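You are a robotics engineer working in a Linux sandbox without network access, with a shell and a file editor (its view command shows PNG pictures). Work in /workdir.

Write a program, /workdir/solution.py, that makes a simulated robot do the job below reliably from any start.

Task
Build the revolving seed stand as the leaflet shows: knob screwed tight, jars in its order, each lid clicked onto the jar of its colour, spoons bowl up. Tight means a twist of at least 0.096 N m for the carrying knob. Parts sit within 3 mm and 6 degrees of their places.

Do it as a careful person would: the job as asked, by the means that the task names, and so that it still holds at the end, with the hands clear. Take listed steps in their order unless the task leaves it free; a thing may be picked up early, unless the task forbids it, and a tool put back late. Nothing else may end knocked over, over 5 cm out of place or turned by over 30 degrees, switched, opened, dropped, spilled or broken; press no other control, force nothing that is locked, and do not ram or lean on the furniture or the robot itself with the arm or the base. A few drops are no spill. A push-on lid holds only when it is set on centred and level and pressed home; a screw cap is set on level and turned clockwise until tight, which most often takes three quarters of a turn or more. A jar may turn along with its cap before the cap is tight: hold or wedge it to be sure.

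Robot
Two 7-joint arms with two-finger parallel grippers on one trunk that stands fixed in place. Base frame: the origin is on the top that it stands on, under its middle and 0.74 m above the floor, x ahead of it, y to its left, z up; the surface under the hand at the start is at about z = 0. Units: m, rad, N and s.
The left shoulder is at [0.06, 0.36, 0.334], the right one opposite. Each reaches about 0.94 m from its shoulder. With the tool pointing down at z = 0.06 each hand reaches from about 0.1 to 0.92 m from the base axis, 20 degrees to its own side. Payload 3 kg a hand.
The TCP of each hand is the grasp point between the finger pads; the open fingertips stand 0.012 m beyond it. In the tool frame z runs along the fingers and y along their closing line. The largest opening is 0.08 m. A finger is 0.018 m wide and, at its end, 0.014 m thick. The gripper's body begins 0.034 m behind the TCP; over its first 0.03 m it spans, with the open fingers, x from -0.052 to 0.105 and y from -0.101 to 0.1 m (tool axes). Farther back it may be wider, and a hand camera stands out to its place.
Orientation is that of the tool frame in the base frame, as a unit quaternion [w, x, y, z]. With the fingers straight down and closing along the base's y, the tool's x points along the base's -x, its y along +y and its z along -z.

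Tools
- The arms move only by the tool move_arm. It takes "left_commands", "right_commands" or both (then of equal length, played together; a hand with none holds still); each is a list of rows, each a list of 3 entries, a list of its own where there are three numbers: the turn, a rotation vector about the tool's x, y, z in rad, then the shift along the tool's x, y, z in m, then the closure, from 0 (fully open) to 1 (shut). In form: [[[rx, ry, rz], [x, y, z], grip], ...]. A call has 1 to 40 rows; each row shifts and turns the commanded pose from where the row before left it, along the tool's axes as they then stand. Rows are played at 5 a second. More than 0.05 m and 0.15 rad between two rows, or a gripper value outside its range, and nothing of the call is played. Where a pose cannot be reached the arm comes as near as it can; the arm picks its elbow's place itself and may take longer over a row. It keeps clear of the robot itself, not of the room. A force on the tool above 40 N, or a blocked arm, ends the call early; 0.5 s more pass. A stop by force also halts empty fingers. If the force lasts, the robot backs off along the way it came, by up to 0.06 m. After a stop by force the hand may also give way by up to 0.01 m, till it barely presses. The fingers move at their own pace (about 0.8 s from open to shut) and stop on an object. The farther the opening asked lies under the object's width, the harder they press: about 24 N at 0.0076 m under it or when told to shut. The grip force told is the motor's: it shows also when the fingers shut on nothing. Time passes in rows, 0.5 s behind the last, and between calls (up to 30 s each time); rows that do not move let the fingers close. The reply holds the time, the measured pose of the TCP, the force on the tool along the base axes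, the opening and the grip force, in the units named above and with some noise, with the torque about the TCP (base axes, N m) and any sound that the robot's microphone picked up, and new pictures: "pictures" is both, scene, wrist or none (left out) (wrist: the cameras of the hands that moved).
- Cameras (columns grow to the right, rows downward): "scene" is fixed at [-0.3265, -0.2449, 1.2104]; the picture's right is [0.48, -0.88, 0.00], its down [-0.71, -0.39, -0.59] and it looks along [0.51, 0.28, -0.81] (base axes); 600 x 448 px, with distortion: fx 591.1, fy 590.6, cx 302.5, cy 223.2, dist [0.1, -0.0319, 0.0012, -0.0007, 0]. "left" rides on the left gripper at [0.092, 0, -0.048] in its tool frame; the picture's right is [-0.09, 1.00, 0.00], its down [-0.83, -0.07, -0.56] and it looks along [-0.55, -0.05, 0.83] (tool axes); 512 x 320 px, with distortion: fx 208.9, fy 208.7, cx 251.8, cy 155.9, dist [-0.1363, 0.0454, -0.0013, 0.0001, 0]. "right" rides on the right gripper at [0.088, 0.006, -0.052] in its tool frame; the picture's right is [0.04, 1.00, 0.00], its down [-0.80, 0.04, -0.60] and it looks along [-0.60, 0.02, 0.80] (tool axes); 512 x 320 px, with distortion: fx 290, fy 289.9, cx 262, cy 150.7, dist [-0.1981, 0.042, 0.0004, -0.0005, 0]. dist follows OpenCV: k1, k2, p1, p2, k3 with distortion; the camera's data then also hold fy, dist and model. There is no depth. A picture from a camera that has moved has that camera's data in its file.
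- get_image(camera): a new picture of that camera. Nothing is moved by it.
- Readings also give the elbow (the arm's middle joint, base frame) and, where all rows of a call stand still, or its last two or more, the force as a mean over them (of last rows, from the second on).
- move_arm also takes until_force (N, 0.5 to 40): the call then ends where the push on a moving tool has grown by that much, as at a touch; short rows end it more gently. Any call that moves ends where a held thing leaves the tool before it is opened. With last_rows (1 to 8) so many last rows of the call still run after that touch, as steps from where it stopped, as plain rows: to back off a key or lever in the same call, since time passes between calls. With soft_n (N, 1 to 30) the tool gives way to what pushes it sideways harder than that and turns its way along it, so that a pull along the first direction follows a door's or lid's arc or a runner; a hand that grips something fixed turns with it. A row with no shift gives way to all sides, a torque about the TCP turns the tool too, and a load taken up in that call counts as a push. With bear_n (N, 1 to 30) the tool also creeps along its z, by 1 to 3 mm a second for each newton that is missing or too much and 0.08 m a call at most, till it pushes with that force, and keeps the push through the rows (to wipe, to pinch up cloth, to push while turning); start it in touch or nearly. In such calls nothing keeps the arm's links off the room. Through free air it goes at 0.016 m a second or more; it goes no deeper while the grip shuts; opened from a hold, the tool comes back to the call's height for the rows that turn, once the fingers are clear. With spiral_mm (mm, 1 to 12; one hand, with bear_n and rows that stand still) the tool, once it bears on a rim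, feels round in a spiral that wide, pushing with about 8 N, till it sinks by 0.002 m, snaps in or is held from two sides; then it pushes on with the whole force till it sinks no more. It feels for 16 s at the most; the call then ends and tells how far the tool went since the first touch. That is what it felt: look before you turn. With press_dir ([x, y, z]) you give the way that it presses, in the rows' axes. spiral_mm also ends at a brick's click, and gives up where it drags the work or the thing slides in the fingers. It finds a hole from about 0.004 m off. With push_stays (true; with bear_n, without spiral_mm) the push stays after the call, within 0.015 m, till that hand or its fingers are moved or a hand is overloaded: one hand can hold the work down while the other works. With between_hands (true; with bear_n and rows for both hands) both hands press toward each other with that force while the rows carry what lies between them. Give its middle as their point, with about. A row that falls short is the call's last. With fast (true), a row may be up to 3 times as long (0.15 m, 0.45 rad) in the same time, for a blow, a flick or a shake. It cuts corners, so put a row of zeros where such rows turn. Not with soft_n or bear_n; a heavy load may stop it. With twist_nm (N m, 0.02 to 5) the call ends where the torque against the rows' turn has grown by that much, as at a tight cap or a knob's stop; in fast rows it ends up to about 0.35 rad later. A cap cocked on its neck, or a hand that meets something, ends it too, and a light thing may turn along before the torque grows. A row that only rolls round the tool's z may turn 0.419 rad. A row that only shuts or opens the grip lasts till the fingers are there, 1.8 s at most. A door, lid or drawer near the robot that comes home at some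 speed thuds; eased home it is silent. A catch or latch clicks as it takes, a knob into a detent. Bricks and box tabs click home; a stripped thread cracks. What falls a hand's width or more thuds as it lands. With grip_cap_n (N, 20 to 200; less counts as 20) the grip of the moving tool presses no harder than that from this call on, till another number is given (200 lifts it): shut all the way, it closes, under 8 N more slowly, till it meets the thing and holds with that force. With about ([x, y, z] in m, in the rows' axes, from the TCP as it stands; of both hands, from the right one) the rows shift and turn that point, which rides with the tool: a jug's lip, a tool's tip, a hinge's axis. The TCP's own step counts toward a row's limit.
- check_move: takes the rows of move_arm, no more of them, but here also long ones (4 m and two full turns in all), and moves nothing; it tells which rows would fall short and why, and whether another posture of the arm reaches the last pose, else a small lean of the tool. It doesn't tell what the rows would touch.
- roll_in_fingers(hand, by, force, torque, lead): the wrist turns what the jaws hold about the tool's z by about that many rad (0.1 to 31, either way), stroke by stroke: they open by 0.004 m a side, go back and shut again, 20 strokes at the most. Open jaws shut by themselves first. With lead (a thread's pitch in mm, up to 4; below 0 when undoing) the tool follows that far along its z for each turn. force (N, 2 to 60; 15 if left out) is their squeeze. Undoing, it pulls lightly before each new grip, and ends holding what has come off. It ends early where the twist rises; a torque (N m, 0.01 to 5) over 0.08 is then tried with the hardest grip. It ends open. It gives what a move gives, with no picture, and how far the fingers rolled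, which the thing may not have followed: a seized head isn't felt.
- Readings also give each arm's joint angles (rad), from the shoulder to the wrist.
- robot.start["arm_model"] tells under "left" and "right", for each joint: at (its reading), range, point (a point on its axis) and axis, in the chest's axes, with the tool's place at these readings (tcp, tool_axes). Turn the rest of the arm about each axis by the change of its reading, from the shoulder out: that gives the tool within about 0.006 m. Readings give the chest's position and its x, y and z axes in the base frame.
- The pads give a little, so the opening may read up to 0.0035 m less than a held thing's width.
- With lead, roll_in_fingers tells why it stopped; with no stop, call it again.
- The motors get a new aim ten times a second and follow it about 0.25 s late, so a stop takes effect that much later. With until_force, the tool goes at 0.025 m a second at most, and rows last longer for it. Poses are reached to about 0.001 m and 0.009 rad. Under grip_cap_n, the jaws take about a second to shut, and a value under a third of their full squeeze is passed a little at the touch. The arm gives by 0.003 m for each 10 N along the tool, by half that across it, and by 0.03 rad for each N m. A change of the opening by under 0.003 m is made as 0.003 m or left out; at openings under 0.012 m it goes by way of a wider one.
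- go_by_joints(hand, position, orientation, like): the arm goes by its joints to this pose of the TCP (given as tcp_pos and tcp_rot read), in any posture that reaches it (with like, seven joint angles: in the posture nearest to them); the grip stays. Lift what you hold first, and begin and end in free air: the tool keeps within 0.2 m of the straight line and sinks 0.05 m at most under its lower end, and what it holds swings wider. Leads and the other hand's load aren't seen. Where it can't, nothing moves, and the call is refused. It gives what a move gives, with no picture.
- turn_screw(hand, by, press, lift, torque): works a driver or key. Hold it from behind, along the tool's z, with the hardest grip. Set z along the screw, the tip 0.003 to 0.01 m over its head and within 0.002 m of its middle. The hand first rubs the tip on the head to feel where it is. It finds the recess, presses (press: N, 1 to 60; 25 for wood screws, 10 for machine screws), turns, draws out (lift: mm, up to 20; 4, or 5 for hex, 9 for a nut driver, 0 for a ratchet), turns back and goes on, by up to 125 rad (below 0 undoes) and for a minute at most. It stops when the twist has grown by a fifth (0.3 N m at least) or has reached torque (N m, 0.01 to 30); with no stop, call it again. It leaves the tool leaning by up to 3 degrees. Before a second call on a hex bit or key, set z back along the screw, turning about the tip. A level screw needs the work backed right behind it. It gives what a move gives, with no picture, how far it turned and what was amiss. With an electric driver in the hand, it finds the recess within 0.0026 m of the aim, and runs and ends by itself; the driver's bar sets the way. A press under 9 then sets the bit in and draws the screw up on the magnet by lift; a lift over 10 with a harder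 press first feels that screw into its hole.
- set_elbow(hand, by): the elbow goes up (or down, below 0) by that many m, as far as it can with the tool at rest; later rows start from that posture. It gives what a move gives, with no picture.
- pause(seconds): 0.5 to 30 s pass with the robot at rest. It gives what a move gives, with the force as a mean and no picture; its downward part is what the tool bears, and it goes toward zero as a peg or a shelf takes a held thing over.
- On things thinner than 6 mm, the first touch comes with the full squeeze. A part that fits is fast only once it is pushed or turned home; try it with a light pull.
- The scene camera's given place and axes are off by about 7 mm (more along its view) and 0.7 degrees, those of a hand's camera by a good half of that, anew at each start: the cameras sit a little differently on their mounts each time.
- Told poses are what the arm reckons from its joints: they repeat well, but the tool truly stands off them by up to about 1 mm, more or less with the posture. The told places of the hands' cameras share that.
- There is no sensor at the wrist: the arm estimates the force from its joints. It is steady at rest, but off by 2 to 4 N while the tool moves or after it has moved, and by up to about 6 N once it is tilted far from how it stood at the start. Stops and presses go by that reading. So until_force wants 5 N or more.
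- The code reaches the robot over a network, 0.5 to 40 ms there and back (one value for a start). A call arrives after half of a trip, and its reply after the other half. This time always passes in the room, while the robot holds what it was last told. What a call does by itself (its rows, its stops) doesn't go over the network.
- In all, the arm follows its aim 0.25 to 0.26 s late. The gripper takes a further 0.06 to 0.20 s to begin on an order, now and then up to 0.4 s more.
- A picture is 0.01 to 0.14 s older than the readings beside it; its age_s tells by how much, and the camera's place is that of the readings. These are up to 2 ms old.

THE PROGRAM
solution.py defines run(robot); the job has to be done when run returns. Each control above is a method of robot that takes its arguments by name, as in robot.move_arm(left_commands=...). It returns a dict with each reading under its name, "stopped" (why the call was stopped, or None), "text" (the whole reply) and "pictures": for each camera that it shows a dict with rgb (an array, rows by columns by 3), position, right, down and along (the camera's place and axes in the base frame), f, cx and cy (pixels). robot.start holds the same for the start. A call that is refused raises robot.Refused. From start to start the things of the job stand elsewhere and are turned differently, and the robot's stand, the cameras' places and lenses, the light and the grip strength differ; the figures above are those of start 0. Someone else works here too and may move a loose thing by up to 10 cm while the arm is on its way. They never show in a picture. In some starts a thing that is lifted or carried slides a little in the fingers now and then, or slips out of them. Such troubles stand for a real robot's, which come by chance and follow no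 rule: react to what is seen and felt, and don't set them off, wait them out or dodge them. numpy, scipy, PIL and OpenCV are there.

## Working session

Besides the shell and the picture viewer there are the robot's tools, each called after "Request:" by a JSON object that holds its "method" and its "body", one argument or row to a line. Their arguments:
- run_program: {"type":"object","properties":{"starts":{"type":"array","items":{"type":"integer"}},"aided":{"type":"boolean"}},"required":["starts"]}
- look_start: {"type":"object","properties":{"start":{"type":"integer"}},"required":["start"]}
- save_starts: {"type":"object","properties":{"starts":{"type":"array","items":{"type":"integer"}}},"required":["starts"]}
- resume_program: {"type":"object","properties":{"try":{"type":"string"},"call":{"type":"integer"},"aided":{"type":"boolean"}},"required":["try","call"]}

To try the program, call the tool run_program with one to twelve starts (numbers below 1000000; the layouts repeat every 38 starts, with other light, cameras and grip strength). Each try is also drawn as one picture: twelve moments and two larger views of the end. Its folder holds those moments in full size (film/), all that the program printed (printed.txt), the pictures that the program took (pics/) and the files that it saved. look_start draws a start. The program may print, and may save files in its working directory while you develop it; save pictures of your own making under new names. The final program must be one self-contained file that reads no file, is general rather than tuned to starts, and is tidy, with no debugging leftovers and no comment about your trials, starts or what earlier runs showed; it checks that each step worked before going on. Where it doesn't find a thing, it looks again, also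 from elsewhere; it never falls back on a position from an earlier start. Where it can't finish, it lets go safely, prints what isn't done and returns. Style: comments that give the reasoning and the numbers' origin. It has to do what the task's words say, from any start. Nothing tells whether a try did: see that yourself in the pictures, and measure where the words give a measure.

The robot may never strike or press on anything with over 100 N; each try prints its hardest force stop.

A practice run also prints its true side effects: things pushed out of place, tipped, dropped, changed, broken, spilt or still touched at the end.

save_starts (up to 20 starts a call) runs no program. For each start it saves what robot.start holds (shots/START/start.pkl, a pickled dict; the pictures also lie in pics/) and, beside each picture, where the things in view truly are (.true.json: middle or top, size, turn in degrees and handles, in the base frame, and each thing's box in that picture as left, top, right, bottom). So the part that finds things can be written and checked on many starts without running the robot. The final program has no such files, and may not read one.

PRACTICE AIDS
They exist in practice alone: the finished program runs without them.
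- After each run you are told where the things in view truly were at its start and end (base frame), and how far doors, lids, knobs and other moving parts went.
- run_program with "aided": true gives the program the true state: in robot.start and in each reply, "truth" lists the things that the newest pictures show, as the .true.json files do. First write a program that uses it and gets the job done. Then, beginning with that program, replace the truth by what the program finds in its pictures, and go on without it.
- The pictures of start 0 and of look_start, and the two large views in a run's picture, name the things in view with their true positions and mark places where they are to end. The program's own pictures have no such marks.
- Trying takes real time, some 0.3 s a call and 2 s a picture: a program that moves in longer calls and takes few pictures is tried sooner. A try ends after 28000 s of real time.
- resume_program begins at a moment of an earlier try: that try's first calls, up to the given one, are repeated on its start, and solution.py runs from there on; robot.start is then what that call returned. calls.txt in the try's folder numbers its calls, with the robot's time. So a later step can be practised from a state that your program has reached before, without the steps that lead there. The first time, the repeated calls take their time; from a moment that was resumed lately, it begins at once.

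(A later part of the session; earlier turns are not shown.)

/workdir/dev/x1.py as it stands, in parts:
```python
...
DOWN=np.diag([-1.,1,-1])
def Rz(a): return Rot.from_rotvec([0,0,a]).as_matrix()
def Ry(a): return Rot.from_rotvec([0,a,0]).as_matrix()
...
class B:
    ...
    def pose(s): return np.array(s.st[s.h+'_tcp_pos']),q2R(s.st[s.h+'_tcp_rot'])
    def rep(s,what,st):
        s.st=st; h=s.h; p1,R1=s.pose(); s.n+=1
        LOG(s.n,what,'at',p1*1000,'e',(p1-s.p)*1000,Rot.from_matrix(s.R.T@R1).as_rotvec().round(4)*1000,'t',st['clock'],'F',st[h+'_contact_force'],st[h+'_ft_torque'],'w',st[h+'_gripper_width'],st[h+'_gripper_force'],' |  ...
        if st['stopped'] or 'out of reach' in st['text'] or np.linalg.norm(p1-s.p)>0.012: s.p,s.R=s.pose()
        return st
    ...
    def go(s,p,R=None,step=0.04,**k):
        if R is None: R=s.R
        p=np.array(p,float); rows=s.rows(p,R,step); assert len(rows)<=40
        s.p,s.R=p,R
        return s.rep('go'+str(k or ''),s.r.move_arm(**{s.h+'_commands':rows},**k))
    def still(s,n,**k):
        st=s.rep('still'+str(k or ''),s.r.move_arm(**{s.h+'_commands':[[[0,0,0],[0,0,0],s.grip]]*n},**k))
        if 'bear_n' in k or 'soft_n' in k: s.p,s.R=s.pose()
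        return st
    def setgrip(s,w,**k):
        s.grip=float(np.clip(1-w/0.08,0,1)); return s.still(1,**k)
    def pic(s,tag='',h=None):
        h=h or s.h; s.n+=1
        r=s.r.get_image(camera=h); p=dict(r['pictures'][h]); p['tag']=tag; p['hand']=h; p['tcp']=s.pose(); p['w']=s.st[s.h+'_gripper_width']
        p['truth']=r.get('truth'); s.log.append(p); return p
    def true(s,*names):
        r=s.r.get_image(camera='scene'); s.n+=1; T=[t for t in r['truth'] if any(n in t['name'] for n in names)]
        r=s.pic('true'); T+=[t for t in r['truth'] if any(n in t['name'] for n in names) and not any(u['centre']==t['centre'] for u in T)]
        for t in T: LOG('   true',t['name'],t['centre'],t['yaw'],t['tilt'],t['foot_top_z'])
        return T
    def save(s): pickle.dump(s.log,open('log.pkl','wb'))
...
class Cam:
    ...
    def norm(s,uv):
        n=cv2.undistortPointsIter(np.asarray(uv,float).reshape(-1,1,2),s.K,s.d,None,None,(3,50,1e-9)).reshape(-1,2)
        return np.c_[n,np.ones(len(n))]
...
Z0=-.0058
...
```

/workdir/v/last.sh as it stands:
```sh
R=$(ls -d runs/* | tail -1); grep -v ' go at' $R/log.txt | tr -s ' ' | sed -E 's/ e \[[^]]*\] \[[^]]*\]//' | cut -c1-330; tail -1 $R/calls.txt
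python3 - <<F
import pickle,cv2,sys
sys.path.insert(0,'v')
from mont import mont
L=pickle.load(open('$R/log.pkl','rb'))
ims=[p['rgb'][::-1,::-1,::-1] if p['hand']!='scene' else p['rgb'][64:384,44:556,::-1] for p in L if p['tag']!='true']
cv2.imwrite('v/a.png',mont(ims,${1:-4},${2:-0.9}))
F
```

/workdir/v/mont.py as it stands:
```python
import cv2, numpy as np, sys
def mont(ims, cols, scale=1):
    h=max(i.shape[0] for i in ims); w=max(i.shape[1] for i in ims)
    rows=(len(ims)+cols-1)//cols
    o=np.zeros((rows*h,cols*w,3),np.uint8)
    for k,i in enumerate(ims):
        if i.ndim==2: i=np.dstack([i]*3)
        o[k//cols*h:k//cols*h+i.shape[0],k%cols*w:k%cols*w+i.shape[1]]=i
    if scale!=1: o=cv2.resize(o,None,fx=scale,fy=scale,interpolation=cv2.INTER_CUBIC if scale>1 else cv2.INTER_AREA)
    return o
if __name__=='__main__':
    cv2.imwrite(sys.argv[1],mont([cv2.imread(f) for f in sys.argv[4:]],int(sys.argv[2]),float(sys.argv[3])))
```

```bash
cd /workdir; for R in $(ls -d runs/* | tail -3); do echo $R; grep -v ' go at' $R/log.txt | tr -s ' ' | sed -E 's/ e \[[^]]*\] \[[^]]*\]//' | tail -n +4| cut -c1-200; done
```

```text
runs/011_start0
9 still at [270.2 127.1 14.1] t 15.4 F [-0.6, -0.2, -0.5] [0.19, -0.01, 0.14] w 0.0364 23.8 
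 true iron stand foot [0.393, 0.181, 0.045] -107.0 0 [0.0, 0.091]
16 go{'until_force': 6} at [392.9 180.8 96.6] t 23.9 F [-0.8, -1.3, -1.5] [0.09, -0.08, 0.07] w 0.0364 24.4 
17 go{'until_force': 39} at [393.3 180.5 91.6] t 25.2 F [-1.1, -0.9, 4.7] [0.04, -0.02, 0.03] w 0.036 23.8 
18 go{'until_force': 39} at [393.9 180.7 89.1] t 26.3 F [-2.2, -2.3, 11.0] [0.11, -0.02, -0.04] w 0.0356 24.4 
19 go{'until_force': 39} at [394. 180.6 85.5] t 27.4 F [-2.9, -1.4, 17.3] [0.13, 0.02, -0.01] w 0.036 24.3 
20 go{'until_force': 39} at [394.3 180.4 81.3] t 28.6 F [-2.4, 0.3, 17.3] [-0.05, 0.03, -0.04] w 0.0356 24.1 
21 go{'until_force': 39} at [394.3 180.1 75.5] t 29.7 F [-1.8, 0.3, 17.9] [0.11, 0.13, 0.04] w 0.0356 23.8 
 true thrust bearing [0.394, 0.18, 0.068] -64.0 0 [0.063, 0.073]
24 twist at [394. 179.9 70. ] t 31.8 F [-2.9, -0.9, 12.5] [0.14, -0.03, 0.0] w 0.0356 24.3 
25 twist at [394.2 180.3 66.2] t 34.0 F [0.9, 0.0, 9.3] [0.08, 0.22, 0.05] w 0.0356 23.8 
26 still at [394.2 180.3 66.2] t 35.3 F [1.0, -0.9, -0.4] [0.06, 0.2, 0.07] w 0.0497 0.2 
 true iron stand foot [0.393, 0.181, 0.045] -107.0 0 [0.0, 0.091]
 true thrust bearing [0.394, 0.181, 0.059] -64.0 1 [0.054, 0.064]
runs/011_start12
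9 still at [118.1 92.9 14. ] t 16.1 F [0.4, -1.2, 1.1] [0.17, 0.04, -0.01] w 0.0 34.4 
 true iron stand foot [0.383, 0.08, 0.036] -1.0 0 [-0.009, 0.082]
16 go{'until_force': 6} at [382.6 80. 93.9] t 23.5 F [-0.2, -1.2, 0.8] [0.03, 0.08, -0.08] w 0.0013 0.0 stopped in row 6 (left hand): the force on the tool passed its limit at 40 N (the readings are f
17 still{'bear_n': 6, 'spiral_mm': 5} at [377.9 74.5 93.9] t 40.5 F [4.3, -6.3, 8.2] [-0.03, 0.09, -0.07] w 0.0 0.1 the left tool went since the first touch: [-0.0045, -0.0052, 0.0]
18 go{'until_force': 39} at [378.2 74.3 93.9] t 42.4 F [1.2, -0.1, 2.9] [0.16, 0.06, -0.08] w 0.0 0.1 stopped in row 7 (left hand): the force on the tool passed its limit at 46 N (the readings are fro
19 go{'until_force': 39} at [378.2 74.5 93.9] t 44.4 F [-1.0, -0.1, 4.7] [0.25, 0.12, -0.06] w 0.0 0.0 stopped in row 8 (left hand): the force on the tool passed its limit at 44 N (the readings are fr
20 go{'until_force': 39} at [378.3 74.7 93.9] t 46.4 F [-1.3, -0.6, 5.8] [0.06, 0.0, -0.04] w 0.0 0.0 stopped in row 8 (left hand): the force on the tool passed its limit at 46 N (the readings are fro
21 go{'until_force': 39} at [378.6 75.1 93.9] t 48.2 F [-0.4, 0.8, 6.0] [-0.12, 0.19, -0.07] w 0.0 0.1 stopped in row 7 (left hand): the force on the tool passed its limit at 47 N (the readings are fr
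22 go{'until_force': 39} at [379.1 75.4 93.9] t 50.1 F [1.6, -0.3, 6.7] [0.0, 0.38, -0.08] w 0.0 0.1 stopped in row 7 (left hand): the force on the tool passed its limit at 44 N (the readings are from
 true thrust bearing [0.074, 0.177, -0.004] -170.0 0 [-0.009, 0.001]
25 twist at [379.3 76.1 93.8] t 52.3 F [-2.7, 0.6, 14.6] [0.19, -0.08, -0.06] w 0.0 0.0 
26 twist at [382.1 76.4 93.9] t 54.4 F [2.3, 0.9, 23.7] [0.18, -0.2, -0.01] w 0.0005 2.2 
27 still at [382.6 76.8 93.9] t 56.5 F [0.3, -1.2, 1.1] [0.14, -0.04, 0.02] w 0.05 0.2 
 true iron stand foot [0.383, 0.08, 0.036] -1.0 0 [-0.009, 0.082]
 true thrust bearing [0.074, 0.177, -0.004] -170.0 0 [-0.009, 0.001]
runs/011_start4
9 still at [118.3 110.6 8.3] t 20.3 F [0.8, 1.0, 1.5] [-0.25, 0.23, 0.1] w 0.0371 44.5 
 true iron stand foot [0.272, 0.111, 0.04] -68.0 0 [-0.005, 0.086]
16 go{'until_force': 6} at [272.7 109.5 97. ] t 26.9 F [3.3, 0.9, 1.7] [-0.07, 0.36, 0.03] w 0.0371 45.0 stopped in row 6 (left hand): touch
17 still{'bear_n': 6, 'spiral_mm': 5} at [272.2 110.6 84.1] t 35.2 F [0.7, 2.4, 1.8] [0.11, 0.34, 0.0] w 0.0371 45.1 the left tool went since the first touch: [-0.0008, 0.0009, -0.0023] | stopped in r
18 go{'until_force': 39} at [272.2 110.6 84.1] t 35.9 F [-0.6, 2.7, -0.5] [0.13, 0.34, 0.0] w 0.0371 45.2 
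19 go{'until_force': 39} at [272.4 110.2 83.6] t 37.0 F [0.7, 1.3, 11.7] [0.09, 0.3, 0.0] w 0.0371 45.2 
20 go{'until_force': 39} at [272.5 110.3 80.2] t 38.2 F [-2.4, 1.3, 18.5] [0.13, 0.33, -0.05] w 0.0371 45.3 
21 go{'until_force': 39} at [272.5 109.9 75.8] t 39.3 F [-2.9, 2.0, 18.5] [0.07, 0.31, 0.02] w 0.0371 44.6 
22 go{'until_force': 39} at [272.4 110.2 70.6] t 40.5 F [-2.4, 1.7, 18.6] [0.0, 0.26, 0.08] w 0.0371 44.4 
 true thrust bearing [0.271, 0.111, 0.062] 0.0 0 [0.057, 0.067]
25 twist at [270.7 109.8 65.4] t 42.6 F [-5.2, 0.2, 13.8] [-0.02, 0.59, 0.01] w 0.0371 45.1 
26 twist at [272.6 110.5 61.4] t 44.8 F [1.4, 0.8, 10.8] [0.07, 0.22, 0.16] w 0.0371 44.9 
27 still at [272.6 110.5 61.4] t 46.3 F [1.9, -0.8, 1.7] [0.06, 0.23, 0.17] w 0.05 0.1 
 true iron stand foot [0.271, 0.112, 0.04] -68.0 0 [-0.005, 0.086]
 true thrust bearing [0.271, 0.112, 0.053] 0.0 0 [0.048, 0.058]
```

```bash
cd /workdir
cat dev/x1.py > solution.py; cat >> solution.py <<'E'
def run(robot):
  b=B(robot)
  try:
    F=np.array([.4266,.0436,0]); b.setgrip(.05)
    b.go(F+[0,0,.13],Rz(-1.8)@DOWN); R=Rz(-2.9)@DOWN@Ry(0.72); b.go(b.p,R)
    b.go(F+[0,0,.11],step=.01); b.go(F+[0,0,.056+.0115],step=.004,until_force=6); b.pic('push'); b.setgrip(0); b.pic('push')
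    s=1; a=0
    for i in range(16):
        b.go(b.p-[0,0,.003],Rz(s*.28)@R,step=.002); s=-s; b.rep('x',b.st)
        if b.st['stopped']: break
    b.pic('push'); b.go(b.pose()[0]); b.setgrip(.05); b.go(b.p+[0,0,.12],step=.01); b.true('bear','foot'); b.pic('x')
  finally: b.save()
E
```

```text
(no output)
```

Request:
{"method": "resume_program", "body": {
  "try": "008_start15",
  "call": 38,
  "aided": true
}}

```text
start 15: the program ran to its end; ended at 80 s after 31 calls; force stops 0; side effects: none; picture: runs/012_start15/film.png
truly, at the start (base frame, m): iron stand foot middle [0.424, 0.045, 0.04], turned -124.0 degrees; thrust bearing middle [0.251, 0.024, 0.0], turned 23.0 degrees; turning dish middle [0.362, 0.294, 0.004], turned -107.0 degrees; spacer sleeve middle [0.295, 0.024, 0.002], turned -169.0 degrees; jar plate middle [0.544, 0.406, 0.005], turned 166.0 degrees; green seed jar middle [0.208, -0.033, 0.026], turned 116.0 degrees; yellow seed jar middle [0.12, -0.092, 0.026], turned -107.0 degrees; pink seed jar middle [0.248, 0.139, 0.026], turned 109.0 degrees; seed spoon middle [0.379, -0.101, 0.054], turned -100.0 degrees; seed spoon middle [0.371, -0.15, 0.054], turned -100.0 degrees; seed spoon middle [0.362, -0.199, 0.054], turned -100.0 degrees; carrying knob middle [0.474, 0.166, 0.009], turned -109.0 degrees; green jar lid middle [0.237, -0.291, 0.001], turned 54.0 degrees; yellow jar lid middle [0.3, -0.103, 0.001], turned -45.0 degrees; pink jar lid middle [0.145, 0.264, 0.001], turned -43.0 degrees; steel canister lid middle [0.506, -0.496, 0.095], turned -160.0 degrees
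truly, at the end (base frame, m): iron stand foot middle [0.425, 0.044, 0.04], turned -125.0 degrees; thrust bearing middle [0.425, 0.044, 0.018], turned 91.0 degrees; turning dish middle [0.362, 0.294, 0.004], turned -107.0 degrees; spacer sleeve middle [0.295, 0.024, 0.002], turned -169.0 degrees; jar plate middle [0.544, 0.406, 0.005], turned 166.0 degrees; green seed jar middle [0.208, -0.033, 0.026], turned 116.0 degrees; yellow seed jar middle [0.12, -0.092, 0.026], turned -107.0 degrees; pink seed jar middle [0.248, 0.139, 0.026], turned 109.0 degrees; seed spoon middle [0.379, -0.101, 0.054], turned -100.0 degrees; seed spoon middle [0.371, -0.15, 0.054], turned -100.0 degrees; seed spoon middle [0.362, -0.199, 0.054], turned -100.0 degrees; carrying knob middle [0.474, 0.166, 0.009], turned -109.0 degrees; green jar lid middle [0.237, -0.291, 0.001], turned 54.0 degrees; yellow jar lid middle [0.3, -0.103, 0.001], turned -45.0 degrees; pink jar lid middle [0.145, 0.264, 0.001], turned -43.0 degrees; leaflet middle [0.61, -0.024, 0.127], turned -105.0 degrees
```

```bash
cd /workdir; R=$(ls -d runs/* | tail -1); grep -v ' go at' $R/log.txt | tr -s ' ' | cut -c1-220
```

```text
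1 still at [426.1 43.5 127.6] e [-0.1 -0.1 -0.5] [2.6 1.2 0. ] t 43.9 F [-0.3, -1.9, 0.1] [0.23, -0.12, -0.2] w 0.0503 0.0 
5 go{'until_force': 6} at [427. 43.3 67. ] e [ 0.4 -0.3 -0.5] [ 5.1 -0.7 1.4] t 52.4 F [-1.2, -1.9, 0.2] [0.18, -0.05, 0.12] w 0.0503 0.1 
7 still at [426.9 44.3 67. ] e [ 0.3 0.7 -0.5] [ 6.4 -7.1 0. ] t 54.0 F [-0.5, 1.9, 1.1] [0.12, -0.15, 0.03] w 0.037 34.9 
10 x at [426.5 44.4 66.8] e [-0.1 0.8 2.3] [ 4.7 -3.7 2.8] t 55.1 F [-5.4, 6.0, 10.5] [0.01, -0.09, -0.14] w 0.037 35.0 
12 x at [426.8 43.5 64.9] e [ 0.2 -0.1 3.4] [ 3.5 -5. -5.1] t 56.4 F [-2.4, 0.7, 10.8] [0.02, 0.01, 0.17] w 0.037 34.9 
14 x at [426.5 44.2 63.1] e [-0.1 0.6 4.6] [ 5. 2.7 -2.3] t 57.7 F [-4.3, 6.8, 18.0] [-0.02, -0.15, -0.09] w 0.037 34.5 
16 x at [426.7 43.6 60.4] e [0.1 0. 4.9] [ 4. -0.6 -0.6] t 59.0 F [-2.2, 0.8, 15.2] [0.15, 0.09, 0.23] w 0.037 35.1 
18 x at [426.7 44.3 57.7] e [0.1 0.7 5.2] [2.8 2.6 3.6] t 60.3 F [-4.7, 8.6, 22.1] [-0.04, -0.01, -0.03] w 0.037 34.5 
20 x at [427.1 43.5 53.9] e [ 0.5 -0.1 4.4] [ 2. -4.3 -1.3] t 61.8 F [-4.5, 0.9, 15.6] [0.31, -0.16, 0.26] w 0.037 34.9 
22 x at [426.9 44.5 51.1] e [0.3 0.9 4.6] [ 5.4 -3.9 1. ] t 63.1 F [-5.9, 5.3, 16.8] [0.14, -0.24, -0.04] w 0.037 35.0 
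24 x at [426.9 43.4 47.6] e [ 0.3 -0.2 4.1] [ 6.1 -0.6 -6.2] t 64.4 F [-4.3, 1.7, 14.8] [0.14, -0.12, 0.21] w 0.037 35.1 
26 x at [427.3 44.4 44.9] e [0.7 0.8 4.4] [ 0.6 -2.8 1.3] t 65.7 F [-3.8, 3.8, 19.4] [0.18, 0.04, 0.1] w 0.037 34.6 
28 x at [427. 43.6 41.6] e [0.4 0. 4.1] [ 5.4 1.3 -4.3] t 67.0 F [-4.0, 4.3, 17.1] [0.02, 0.0, 0.14] w 0.037 34.9 
30 x at [427.2 44.2 38.8] e [0.6 0.6 4.3] [2.4 0.3 6.1] t 68.3 F [-5.8, 6.2, 18.3] [0.12, -0.14, -0.06] w 0.037 34.6 
32 x at [427.3 43.5 35.1] e [ 0.7 -0.1 3.6] [ 5.4 1.3 -4.3] t 69.7 F [-3.6, 1.3, 17.2] [0.0, 0.0, 0.19] w 0.037 34.7 
34 x at [427.2 44.5 32.7] e [0.6 0.9 4.2] [5.2 2.9 2.5] t 71.0 F [-6.6, 6.3, 18.5] [0.02, -0.19, 0.08] w 0.037 35.3 
36 x at [427.4 43.6 28.7] e [0.8 0. 3.2] [ 2.8 -2.5 -3.2] t 72.3 F [-2.8, 0.9, 15.8] [0.09, 0.09, 0.17] w 0.037 34.6 
38 x at [427.2 44.7 26.2] e [0.6 1.1 3.7] [ 5.1 -4. -3.7] t 73.6 F [-5.7, 4.4, 17.1] [0.22, -0.18, 0.05] w 0.037 34.8 
40 x at [427.8 43.4 25.6] e [ 1.2 -0.2 6.1] [ 7.6 3.9 -9.9] t 74.9 F [-5.9, 4.7, 25.8] [-0.11, -0.15, 0.37] w 0.037 35.1 
43 still at [427.7 43.5 25.7] e [-0.1 0.1 0.1] [ 1.6 -0.5 -5.7] t 77.0 F [-2.1, -0.1, -0.2] [-0.02, -0.14, 0.07] w 0.05 0.0 
 true iron stand foot [0.425, 0.044, 0.04] -125.0 0 [-0.005, 0.086]
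 true thrust bearing [0.425, 0.044, 0.018] 91.0 1 [0.012, 0.023]
```

```bash
cd /workdir
cat > v/kin.py <<'E'
import numpy as np, pickle
from scipy.spatial.transform import Rotation as Rot
np.set_printoptions(precision=3,suppress=True,linewidth=160)
DOWN=np.diag([-1.,1,-1])
def Rz(a): return Rot.from_rotvec([0,0,a]).as_matrix()
def Ry(a): return Rot.from_rotvec([0,a,0]).as_matrix()
def Rx(a): return Rot.from_rotvec([a,0,0]).as_matrix()
class Kin:
    def __init__(s,st,h):
        m=st['arm_model'][h]; s.at=np.array(m['at']); s.lo,s.hi=np.array(m['range']).T; c=np.array(st['chest position'])
        s.pt=np.array(m['point'])+c; s.ax=np.array(m['axis']); s.ax/=np.linalg.norm(s.ax,axis=1)[:,None]; s.tcp=np.array(m['tcp'])+c; s.R=np.array(m['tool_axes']).T
    def fk(s,q):
        R=np.eye(3); t=np.zeros(3); P=[];A=[]; Rs=Rot.from_rotvec(s.ax*(q-s.at)[:,None]).as_matrix()
        for i in range(7):
            P.append(R@s.pt[i]+t); A.append(R@s.ax[i]); R=R@Rs[i]; t=P[-1]-R@s.pt[i]
        return R@s.tcp+t,R@s.R,np.array(P),np.array(A)
    def ik(s,p,R,q,n=60):
        q=np.array(q,float)
        for _ in range(n):
            p1,R1,P,A=s.fk(q); e=np.r_[p-p1,0.3*Rot.from_matrix(R@R1.T).as_rotvec()]
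            if np.linalg.norm(e)<1e-4: break
            J=np.r_[np.cross(A,p1-P).T,0.3*A.T]; e=e*min(1,0.1/np.linalg.norm(e))
            d=J.T@np.linalg.solve(J@J.T+1e-4*np.eye(6),e); free=~((q+d>s.hi)|(q+d<s.lo)); 
            if not free.all():
                d0=np.clip(q+d,s.lo,s.hi)-q; d0[free]=0; J2=J*free; d=d0+J2.T@np.linalg.solve(J2@J2.T+1e-3*np.eye(6),e-J@d0)
            q=np.clip(q+d,s.lo,s.hi)
        return q,np.linalg.norm(e)
E
cat > v/t.py <<'E'
from kin import *
st=pickle.load(open('shots/15/start.pkl','rb'))
for h in ('left','right'):
    K=Kin(st,h); print(h,*K.fk(np.zeros(7)),sep='\n') if h=='right' else print(K.fk(np.zeros(7))[3])
K=Kin(st,'left')
for az in np.arange(-3,2,.4):
    R=Rz(az)@DOWN@Ry(-1.5); R=Rz(az+np.pi)@DOWN@Ry(1.5)
    print(round(az,1),R[:,2],R[2,0].round(2),*K.ik([.426,.044,.125],R,[.43,.3,0,2.45,0,.3,-2.5]))
E
python3 v/t.py; tail -1 runs/012_start15/calls.txt
```

```text
[[ 0.  0. -1.]
 [-0.  1.  0.]
 [-0.  0. -1.]
 [-0.  1.  0.]
 [-0.  0. -1.]
 [ 0.  1.  0.]
 [ 0.  0. -1.]]
right
[-0.028 -0.36   1.241]
[[ 1.  0. -0.]
 [-0.  1.  0.]
 [ 0. -0.  1.]]
[[ 0.06  -0.36   0.334]
 [ 0.06  -0.36   0.334]
 [ 0.06  -0.36   0.65 ]
 [ 0.142 -0.36   0.65 ]
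 [ 0.06  -0.36   1.034]
 [ 0.06  -0.36   1.034]
 [-0.028 -0.36   1.141]]
[[ 0.  0.  1.]
 [ 0.  1.  0.]
 [ 0. -0.  1.]
 [ 0.  1. -0.]
 [ 0.  0.  1.]
 [ 0.  1. -0.]
 [-0.  0.  1.]]
-3.0 [-0.988 -0.141 -0.071] 1.0 [ 0.874  1.054 -0.601  1.457  0.955  2.338  0.184] 3.282712847681324e-05
-2.6 [-0.855 -0.514 -0.071] 1.0 [-0.976  1.728  1.309  2.537 -1.193  0.667 -3.648] 0.1
-2.2 [-0.587 -0.806 -0.071] 1.0 [-1.006  1.728  1.062  2.53  -1.547  0.203 -3.648] 0.09999999999999999
-1.8 [-0.227 -0.971 -0.071] 1.0 [-0.784  1.629  1.07   1.954 -2.862 -0.576 -2.25 ] 0.02581528302278618
-1.4 [ 0.17  -0.983 -0.071] 1.0 [-0.817  1.478  0.799  2.4   -1.534 -0.576 -3.639] 5.173636034209781e-05
-1.0 [ 0.539 -0.839 -0.071] 1.0 [-1.043  1.728  0.806  2.356 -1.653 -0.478 -3.648] 0.09328907057998345
-0.6 [ 0.823 -0.563 -0.071] 1.0 [ 2.567  1.728 -0.902  2.711  0.695 -0.576 -1.669] 0.09256279083172723
-0.2 [ 0.978 -0.198 -0.071] 1.0 [ 2.451  1.728 -0.892  2.654  0.806 -0.516 -1.756] 5.32336998688634e-05
0.2 [ 0.978  0.198 -0.071] 1.0 [ 2.627  1.728 -1.073  2.591  0.266  0.171 -1.313] 7.827293561154661e-05
0.6 [ 0.823  0.563 -0.071] 1.0 [ 2.236  1.091 -1.066  2.313 -0.677  0.861 -0.692] 8.10816141714142e-05
1.0 [ 0.539  0.839 -0.071] 1.0 [ 1.924  0.985 -0.858  2.021 -0.544  1.334 -0.742] 5.5209407548182227e-05
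1.4 [ 0.17   0.983 -0.071] 1.0 [ 1.643  1.032 -0.709  1.699 -0.381  1.732 -0.746] 1.0605230998333952e-06
1.8 [-0.227  0.971 -0.071] 1.0 [ 1.386  1.132 -0.617  1.371 -0.199  2.091 -0.677] 4.327118346569933e-05
69 80.0 s get_image
```

```bash
cd /workdir; cat dev/x1.py > solution.py; cat >> solution.py <<'E'
def run(robot):
  b=B(robot); r=B(robot,'right')
  try:
    F=np.array([.4268,.0436]); RF=Rz(-0.7)@DOWN
    b.go([0.42,0.1,0.2],Rz(-1.5)@DOWN)
    for n,w,yaw,zg,c in (('dish',.045,-.3,.0175,[.3635,.2934]),('sleeve',.04,-1.9,.0135,[.2963,.0223]),('plate',.045,-.3,.0175,[.5453,.4061])):
        b.setgrip(w); c=np.array(c)
        R=Rz(yaw)@DOWN; b.go([c[0],c[1],.15],R); b.go([c[0],c[1],.055],step=.02)
        b.go([c[0],c[1],-.005+zg],step=.005,until_force=8); b.setgrip(0); g=b.pose()[0]; b.go([c[0],c[1],.15],step=.03)
        dx=(c-g[:2])@R[:2,0]; f=F-RF[:2,0]*dx
        b.go([f[0],f[1],.15],RF); b.go([f[0],f[1],Z0+.091+zg+.004],step=.02); e=b.pose()[0]-b.p; b.go(b.p-e*[.5,.5,0])
        st=b.go([b.p[0],b.p[1],Z0+max(.061,.064+zg if n=='plate' else 0)],step=.002,until_force=10)
        if st['stopped']: b.still(5,bear_n=6,spiral_mm=4)
        elif n!='dish': b.go(b.p-[0,0,.02],step=.002,until_force=6); b.go(b.p+[0,0,.001])
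        b.setgrip(w); b.go([b.p[0],b.p[1],.15],step=.03); b.true(n)
    a=np.array([np.cos(1.24),np.sin(1.24),0]); c=np.array([.4752,.1652,0])+a*.017
    R=Rz(1.24-np.pi)@DOWN; b.setgrip(.05); b.go([c[0],c[1],.15],R); b.go([c[0],c[1],.06],step=.02)
    b.go([c[0],c[1],-.005+.016],step=.003,until_force=8); b.setgrip(0); b.go([c[0],c[1],.15],step=.02)
    b.go([.42,.36,.15],DOWN); b.go([.42,.36,.02],step=.02); b.go([.42,.36,.005],step=.002,until_force=6); b.setgrip(.05); b.go([.42-.026,.36,.009],step=.005); b.setgrip(0)
    b.go([.4,.36,.2],step=.03); b.pic('held')
    RA=Rz(-np.pi/2)@DOWN@Ry(-np.pi/4); RB=Rz(np.pi/2)@DOWN@Ry(-np.pi/4+.07); P=np.array([.38,0,.25])
    b.go(P,RA); r.setgrip(.05); a=-RB[:,2]
    r.go(P+a*.15,RB); r.go(P+a*.075,step=.02); b.log.append(r.pic('see')); r.go(P+a*.028+RA[:,2]*.002,step=.004,until_force=6); b.log.append(r.pic('see')); b.pic('x','scene')
    r.setgrip(0); b.setgrip(.05); b.go(P-RA[:,2]*.06,step=.01); b.log.append(r.pic('see')); b.go([.35,.55,.35],DOWN)
    RF=Rz(.8)@DOWN; r.go([.40,.0,.25],RF); r.true('knob','foot'); r.go([.4245,.044,.15],RF,step=.02); b.log.append(r.pic('see'))
  finally: b.save()
E
```

```text
(no output)
```

Request:
{"method": "resume_program", "body": {
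  "try": "012_start15",
  "call": 69,
  "aided": true
}}

```text
start 15: the program ran to its end; ended at 206 s after 78 calls; force stops 0; side effects: none; picture: runs/013_start15/film.png
truly, at the start (base frame, m): iron stand foot middle [0.424, 0.045, 0.04], turned -124.0 degrees; thrust bearing middle [0.251, 0.024, 0.0], turned 23.0 degrees; turning dish middle [0.362, 0.294, 0.004], turned -107.0 degrees; spacer sleeve middle [0.295, 0.024, 0.002], turned -169.0 degrees; jar plate middle [0.544, 0.406, 0.005], turned 166.0 degrees; green seed jar middle [0.208, -0.033, 0.026], turned 116.0 degrees; yellow seed jar middle [0.12, -0.092, 0.026], turned -107.0 degrees; pink seed jar middle [0.248, 0.139, 0.026], turned 109.0 degrees; seed spoon middle [0.379, -0.101, 0.054], turned -100.0 degrees; seed spoon middle [0.371, -0.15, 0.054], turned -100.0 degrees; seed spoon middle [0.362, -0.199, 0.054], turned -100.0 degrees; carrying knob middle [0.474, 0.166, 0.009], turned -109.0 degrees; green jar lid middle [0.237, -0.291, 0.001], turned 54.0 degrees; yellow jar lid middle [0.3, -0.103, 0.001], turned -45.0 degrees; pink jar lid middle [0.145, 0.264, 0.001], turned -43.0 degrees; steel canister lid middle [0.506, -0.496, 0.095], turned -160.0 degrees
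truly, at the end (base frame, m): iron stand foot middle [0.424, 0.044, 0.04], turned -125.0 degrees; turning dish middle [0.424, 0.044, 0.031], turned -123.0 degrees; jar plate middle [0.424, 0.044, 0.065], turned 142.0 degrees; yellow seed jar middle [0.12, -0.092, 0.026], turned -107.0 degrees; pink seed jar middle [0.248, 0.139, 0.026], turned 109.0 degrees; carrying knob middle [0.436, 0.353, 0.009], turned -76.0 degrees; pink jar lid middle [0.145, 0.264, 0.001], turned -43.0 degrees; leaflet middle [0.61, -0.024, 0.127], turned -105.0 degrees
```

```bash
cd /workdir; bash v/last.sh 3 1.0 | cut -c1-250;  grep reach $(ls -d runs/* | tail -1)/log.txt
```

```text
2 still at [420. 99.2 200.5] t 84.0 F [0.0, -1.1, 0.4] [0.11, 0.07, -0.01] w 0.0451 0.1 
5 go{'until_force': 8} at [364.3 294.1 14.1] t 90.2 F [0.9, -1.9, -0.1] [0.14, -0.05, 0.1] w 0.0451 0.1 
6 still at [364.1 294.1 14.1] t 91.3 F [-0.2, -1.7, -0.1] [0.11, -0.15, 0.11] w 0.0237 34.8 
11 go{'until_force': 10} at [426.5 43.7 55. ] t 103.7 F [0.0, -1.1, -0.1] [0.1, -0.03, 0.13] w 0.0237 34.6 
12 still at [426.6 43.6 54.9] t 104.9 F [0.8, -0.3, 1.1] [-0.02, 0.08, 0.11] w 0.0448 0.1 
 true turning dish [0.425, 0.044, 0.031] -130.0 0 [0.022, 0.041]
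16 still at [427.2 43.6 149.9] t 107.1 F [0.3, -1.4, -0.2] [0.1, 0.03, -0.1] w 0.0396 0.0 
19 go{'until_force': 8} at [295.4 24. 8.6] t 113.5 F [-1.6, 0.0, 1.2] [0.02, -0.2, 0.07] w 0.0396 0.0 
20 still at [295.9 24.1 8.8] t 114.6 F [-0.8, -0.1, 0.8] [-0.07, -0.13, 0.04] w 0.0185 34.7 
25 go{'until_force': 10} at [425.2 44.8 54.6] t 125.6 F [-0.8, 0.0, -0.8] [-0.16, -0.21, 0.11] w 0.0181 35.3 
26 go{'until_force': 6} at [425.2 44.7 54.3] t 126.6 F [0.3, 0.6, -0.9] [-0.2, -0.07, 0.1] w 0.0181 35.6 stopped in row 2 (left hand): touch
28 still at [424.9 44.9 55. ] t 128.4 F [-0.2, 0.2, -1.6] [-0.12, -0.13, 0.03] w 0.04 0.1 
 true spacer sleeve [0.425, 0.045, 0.048] -106.0 0 [0.04, 0.055]
32 still at [424.9 45.9 150.3] t 130.7 F [-2.1, -1.9, -1.2] [0.08, -0.26, -0.04] w 0.0451 0.0 
35 go{'until_force': 8} at [544.6 406.8 11.3] t 138.6 F [-1.1, -1.2, 0.0] [0.01, -0.1, 0.05] w 0.0451 0.1 
36 still at [544.6 406.8 11.3] t 139.7 F [-1.2, -0.8, 0.1] [0.02, -0.16, 0.03] w 0.0237 35.1 
41 go{'until_force': 10} at [425.7 44.3 89.3] t 149.7 F [-2.1, -1.1, 0.5] [0.05, -0.22, 0.14] w 0.0237 35.3 stopped in row 11 (left hand): the force on the tool changed by as much as was asked; the commanded pose now lies on the row's line, as far al
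42 still{'bear_n': 6, 'spiral_mm': 4} at [425. 44.2 71.1] t 155.3 F [-0.8, -2.0, 0.1] [0.2, -0.27, 0.05] w 0.0237 34.2 the left tool went since the first touch: [-0.0008, -0.0001, 0.0] | stopped in row 5 (left hand): it sank and bears again, or is he
43 still at [425. 44.2 71.2] t 156.2 F [-1.5, -2.6, 0.0] [0.22, -0.25, 0.06] w 0.0448 0.0 
 true jar plate [0.424, 0.044, 0.065] 142.0 1 [0.053, 0.076]
47 still at [424.8 44.2 150. ] t 158.3 F [-0.1, -2.1, -0.5] [0.13, -0.11, -0.03] w 0.0496 0.0 
50 go{'until_force': 8} at [480.7 180.8 10.1] t 166.0 F [-0.5, 0.6, 0.5] [-0.08, -0.1, 0.15] w 0.0496 0.0 
51 still at [480.5 180.7 9.9] t 167.7 F [-0.3, 0.6, 0.5] [-0.08, -0.08, 0.16] w 0.0289 35.3 
55 go{'until_force': 6} at [420.6 359.6 9.9] t 176.8 F [-0.3, -0.7, 0.5] [-0.03, 0.01, 0.03] w 0.0289 35.6 stopped in row 7 (left hand): touch
56 still at [420.6 359.7 9.8] t 177.7 F [-0.4, -0.4, 0.2] [-0.03, 0.0, 0.02] w 0.05 0.1 
58 still at [393.7 360.2 8.6] t 180.7 F [-0.5, -0.5, 0.5] [0.12, -0.06, 0.02] w 0.0 18.6 
1 still at [ 349.7 -600.3 349.8] t 187.0 F [-0.6, -0.3, -1.0] [0.01, -0.12, 0.02] w 0.05 0.1 
5 go{'until_force': 6} at [380.1 -20.6 269.9] t 194.5 F [1.1, -0.4, 0.3] [0.05, 0.04, 0.22] w 0.05 0.0 
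7 still at [380. -20.4 269.7] t 196.1 F [0.9, -0.4, 0.2] [0.05, 0.04, 0.19] w 0.0 27.7 
63 still at [381. -0.7 248.7] t 197.2 F [-1.3, -3.8, -1.2] [0.02, -0.11, 0.15] w 0.0503 0.0 
 true iron stand foot [0.424, 0.044, 0.04] -125.0 0 [-0.005, 0.086]
 true carrying knob [0.436, 0.353, 0.009] -76.0 85 [-0.014, 0.031]
147 206.1 s get_image
```

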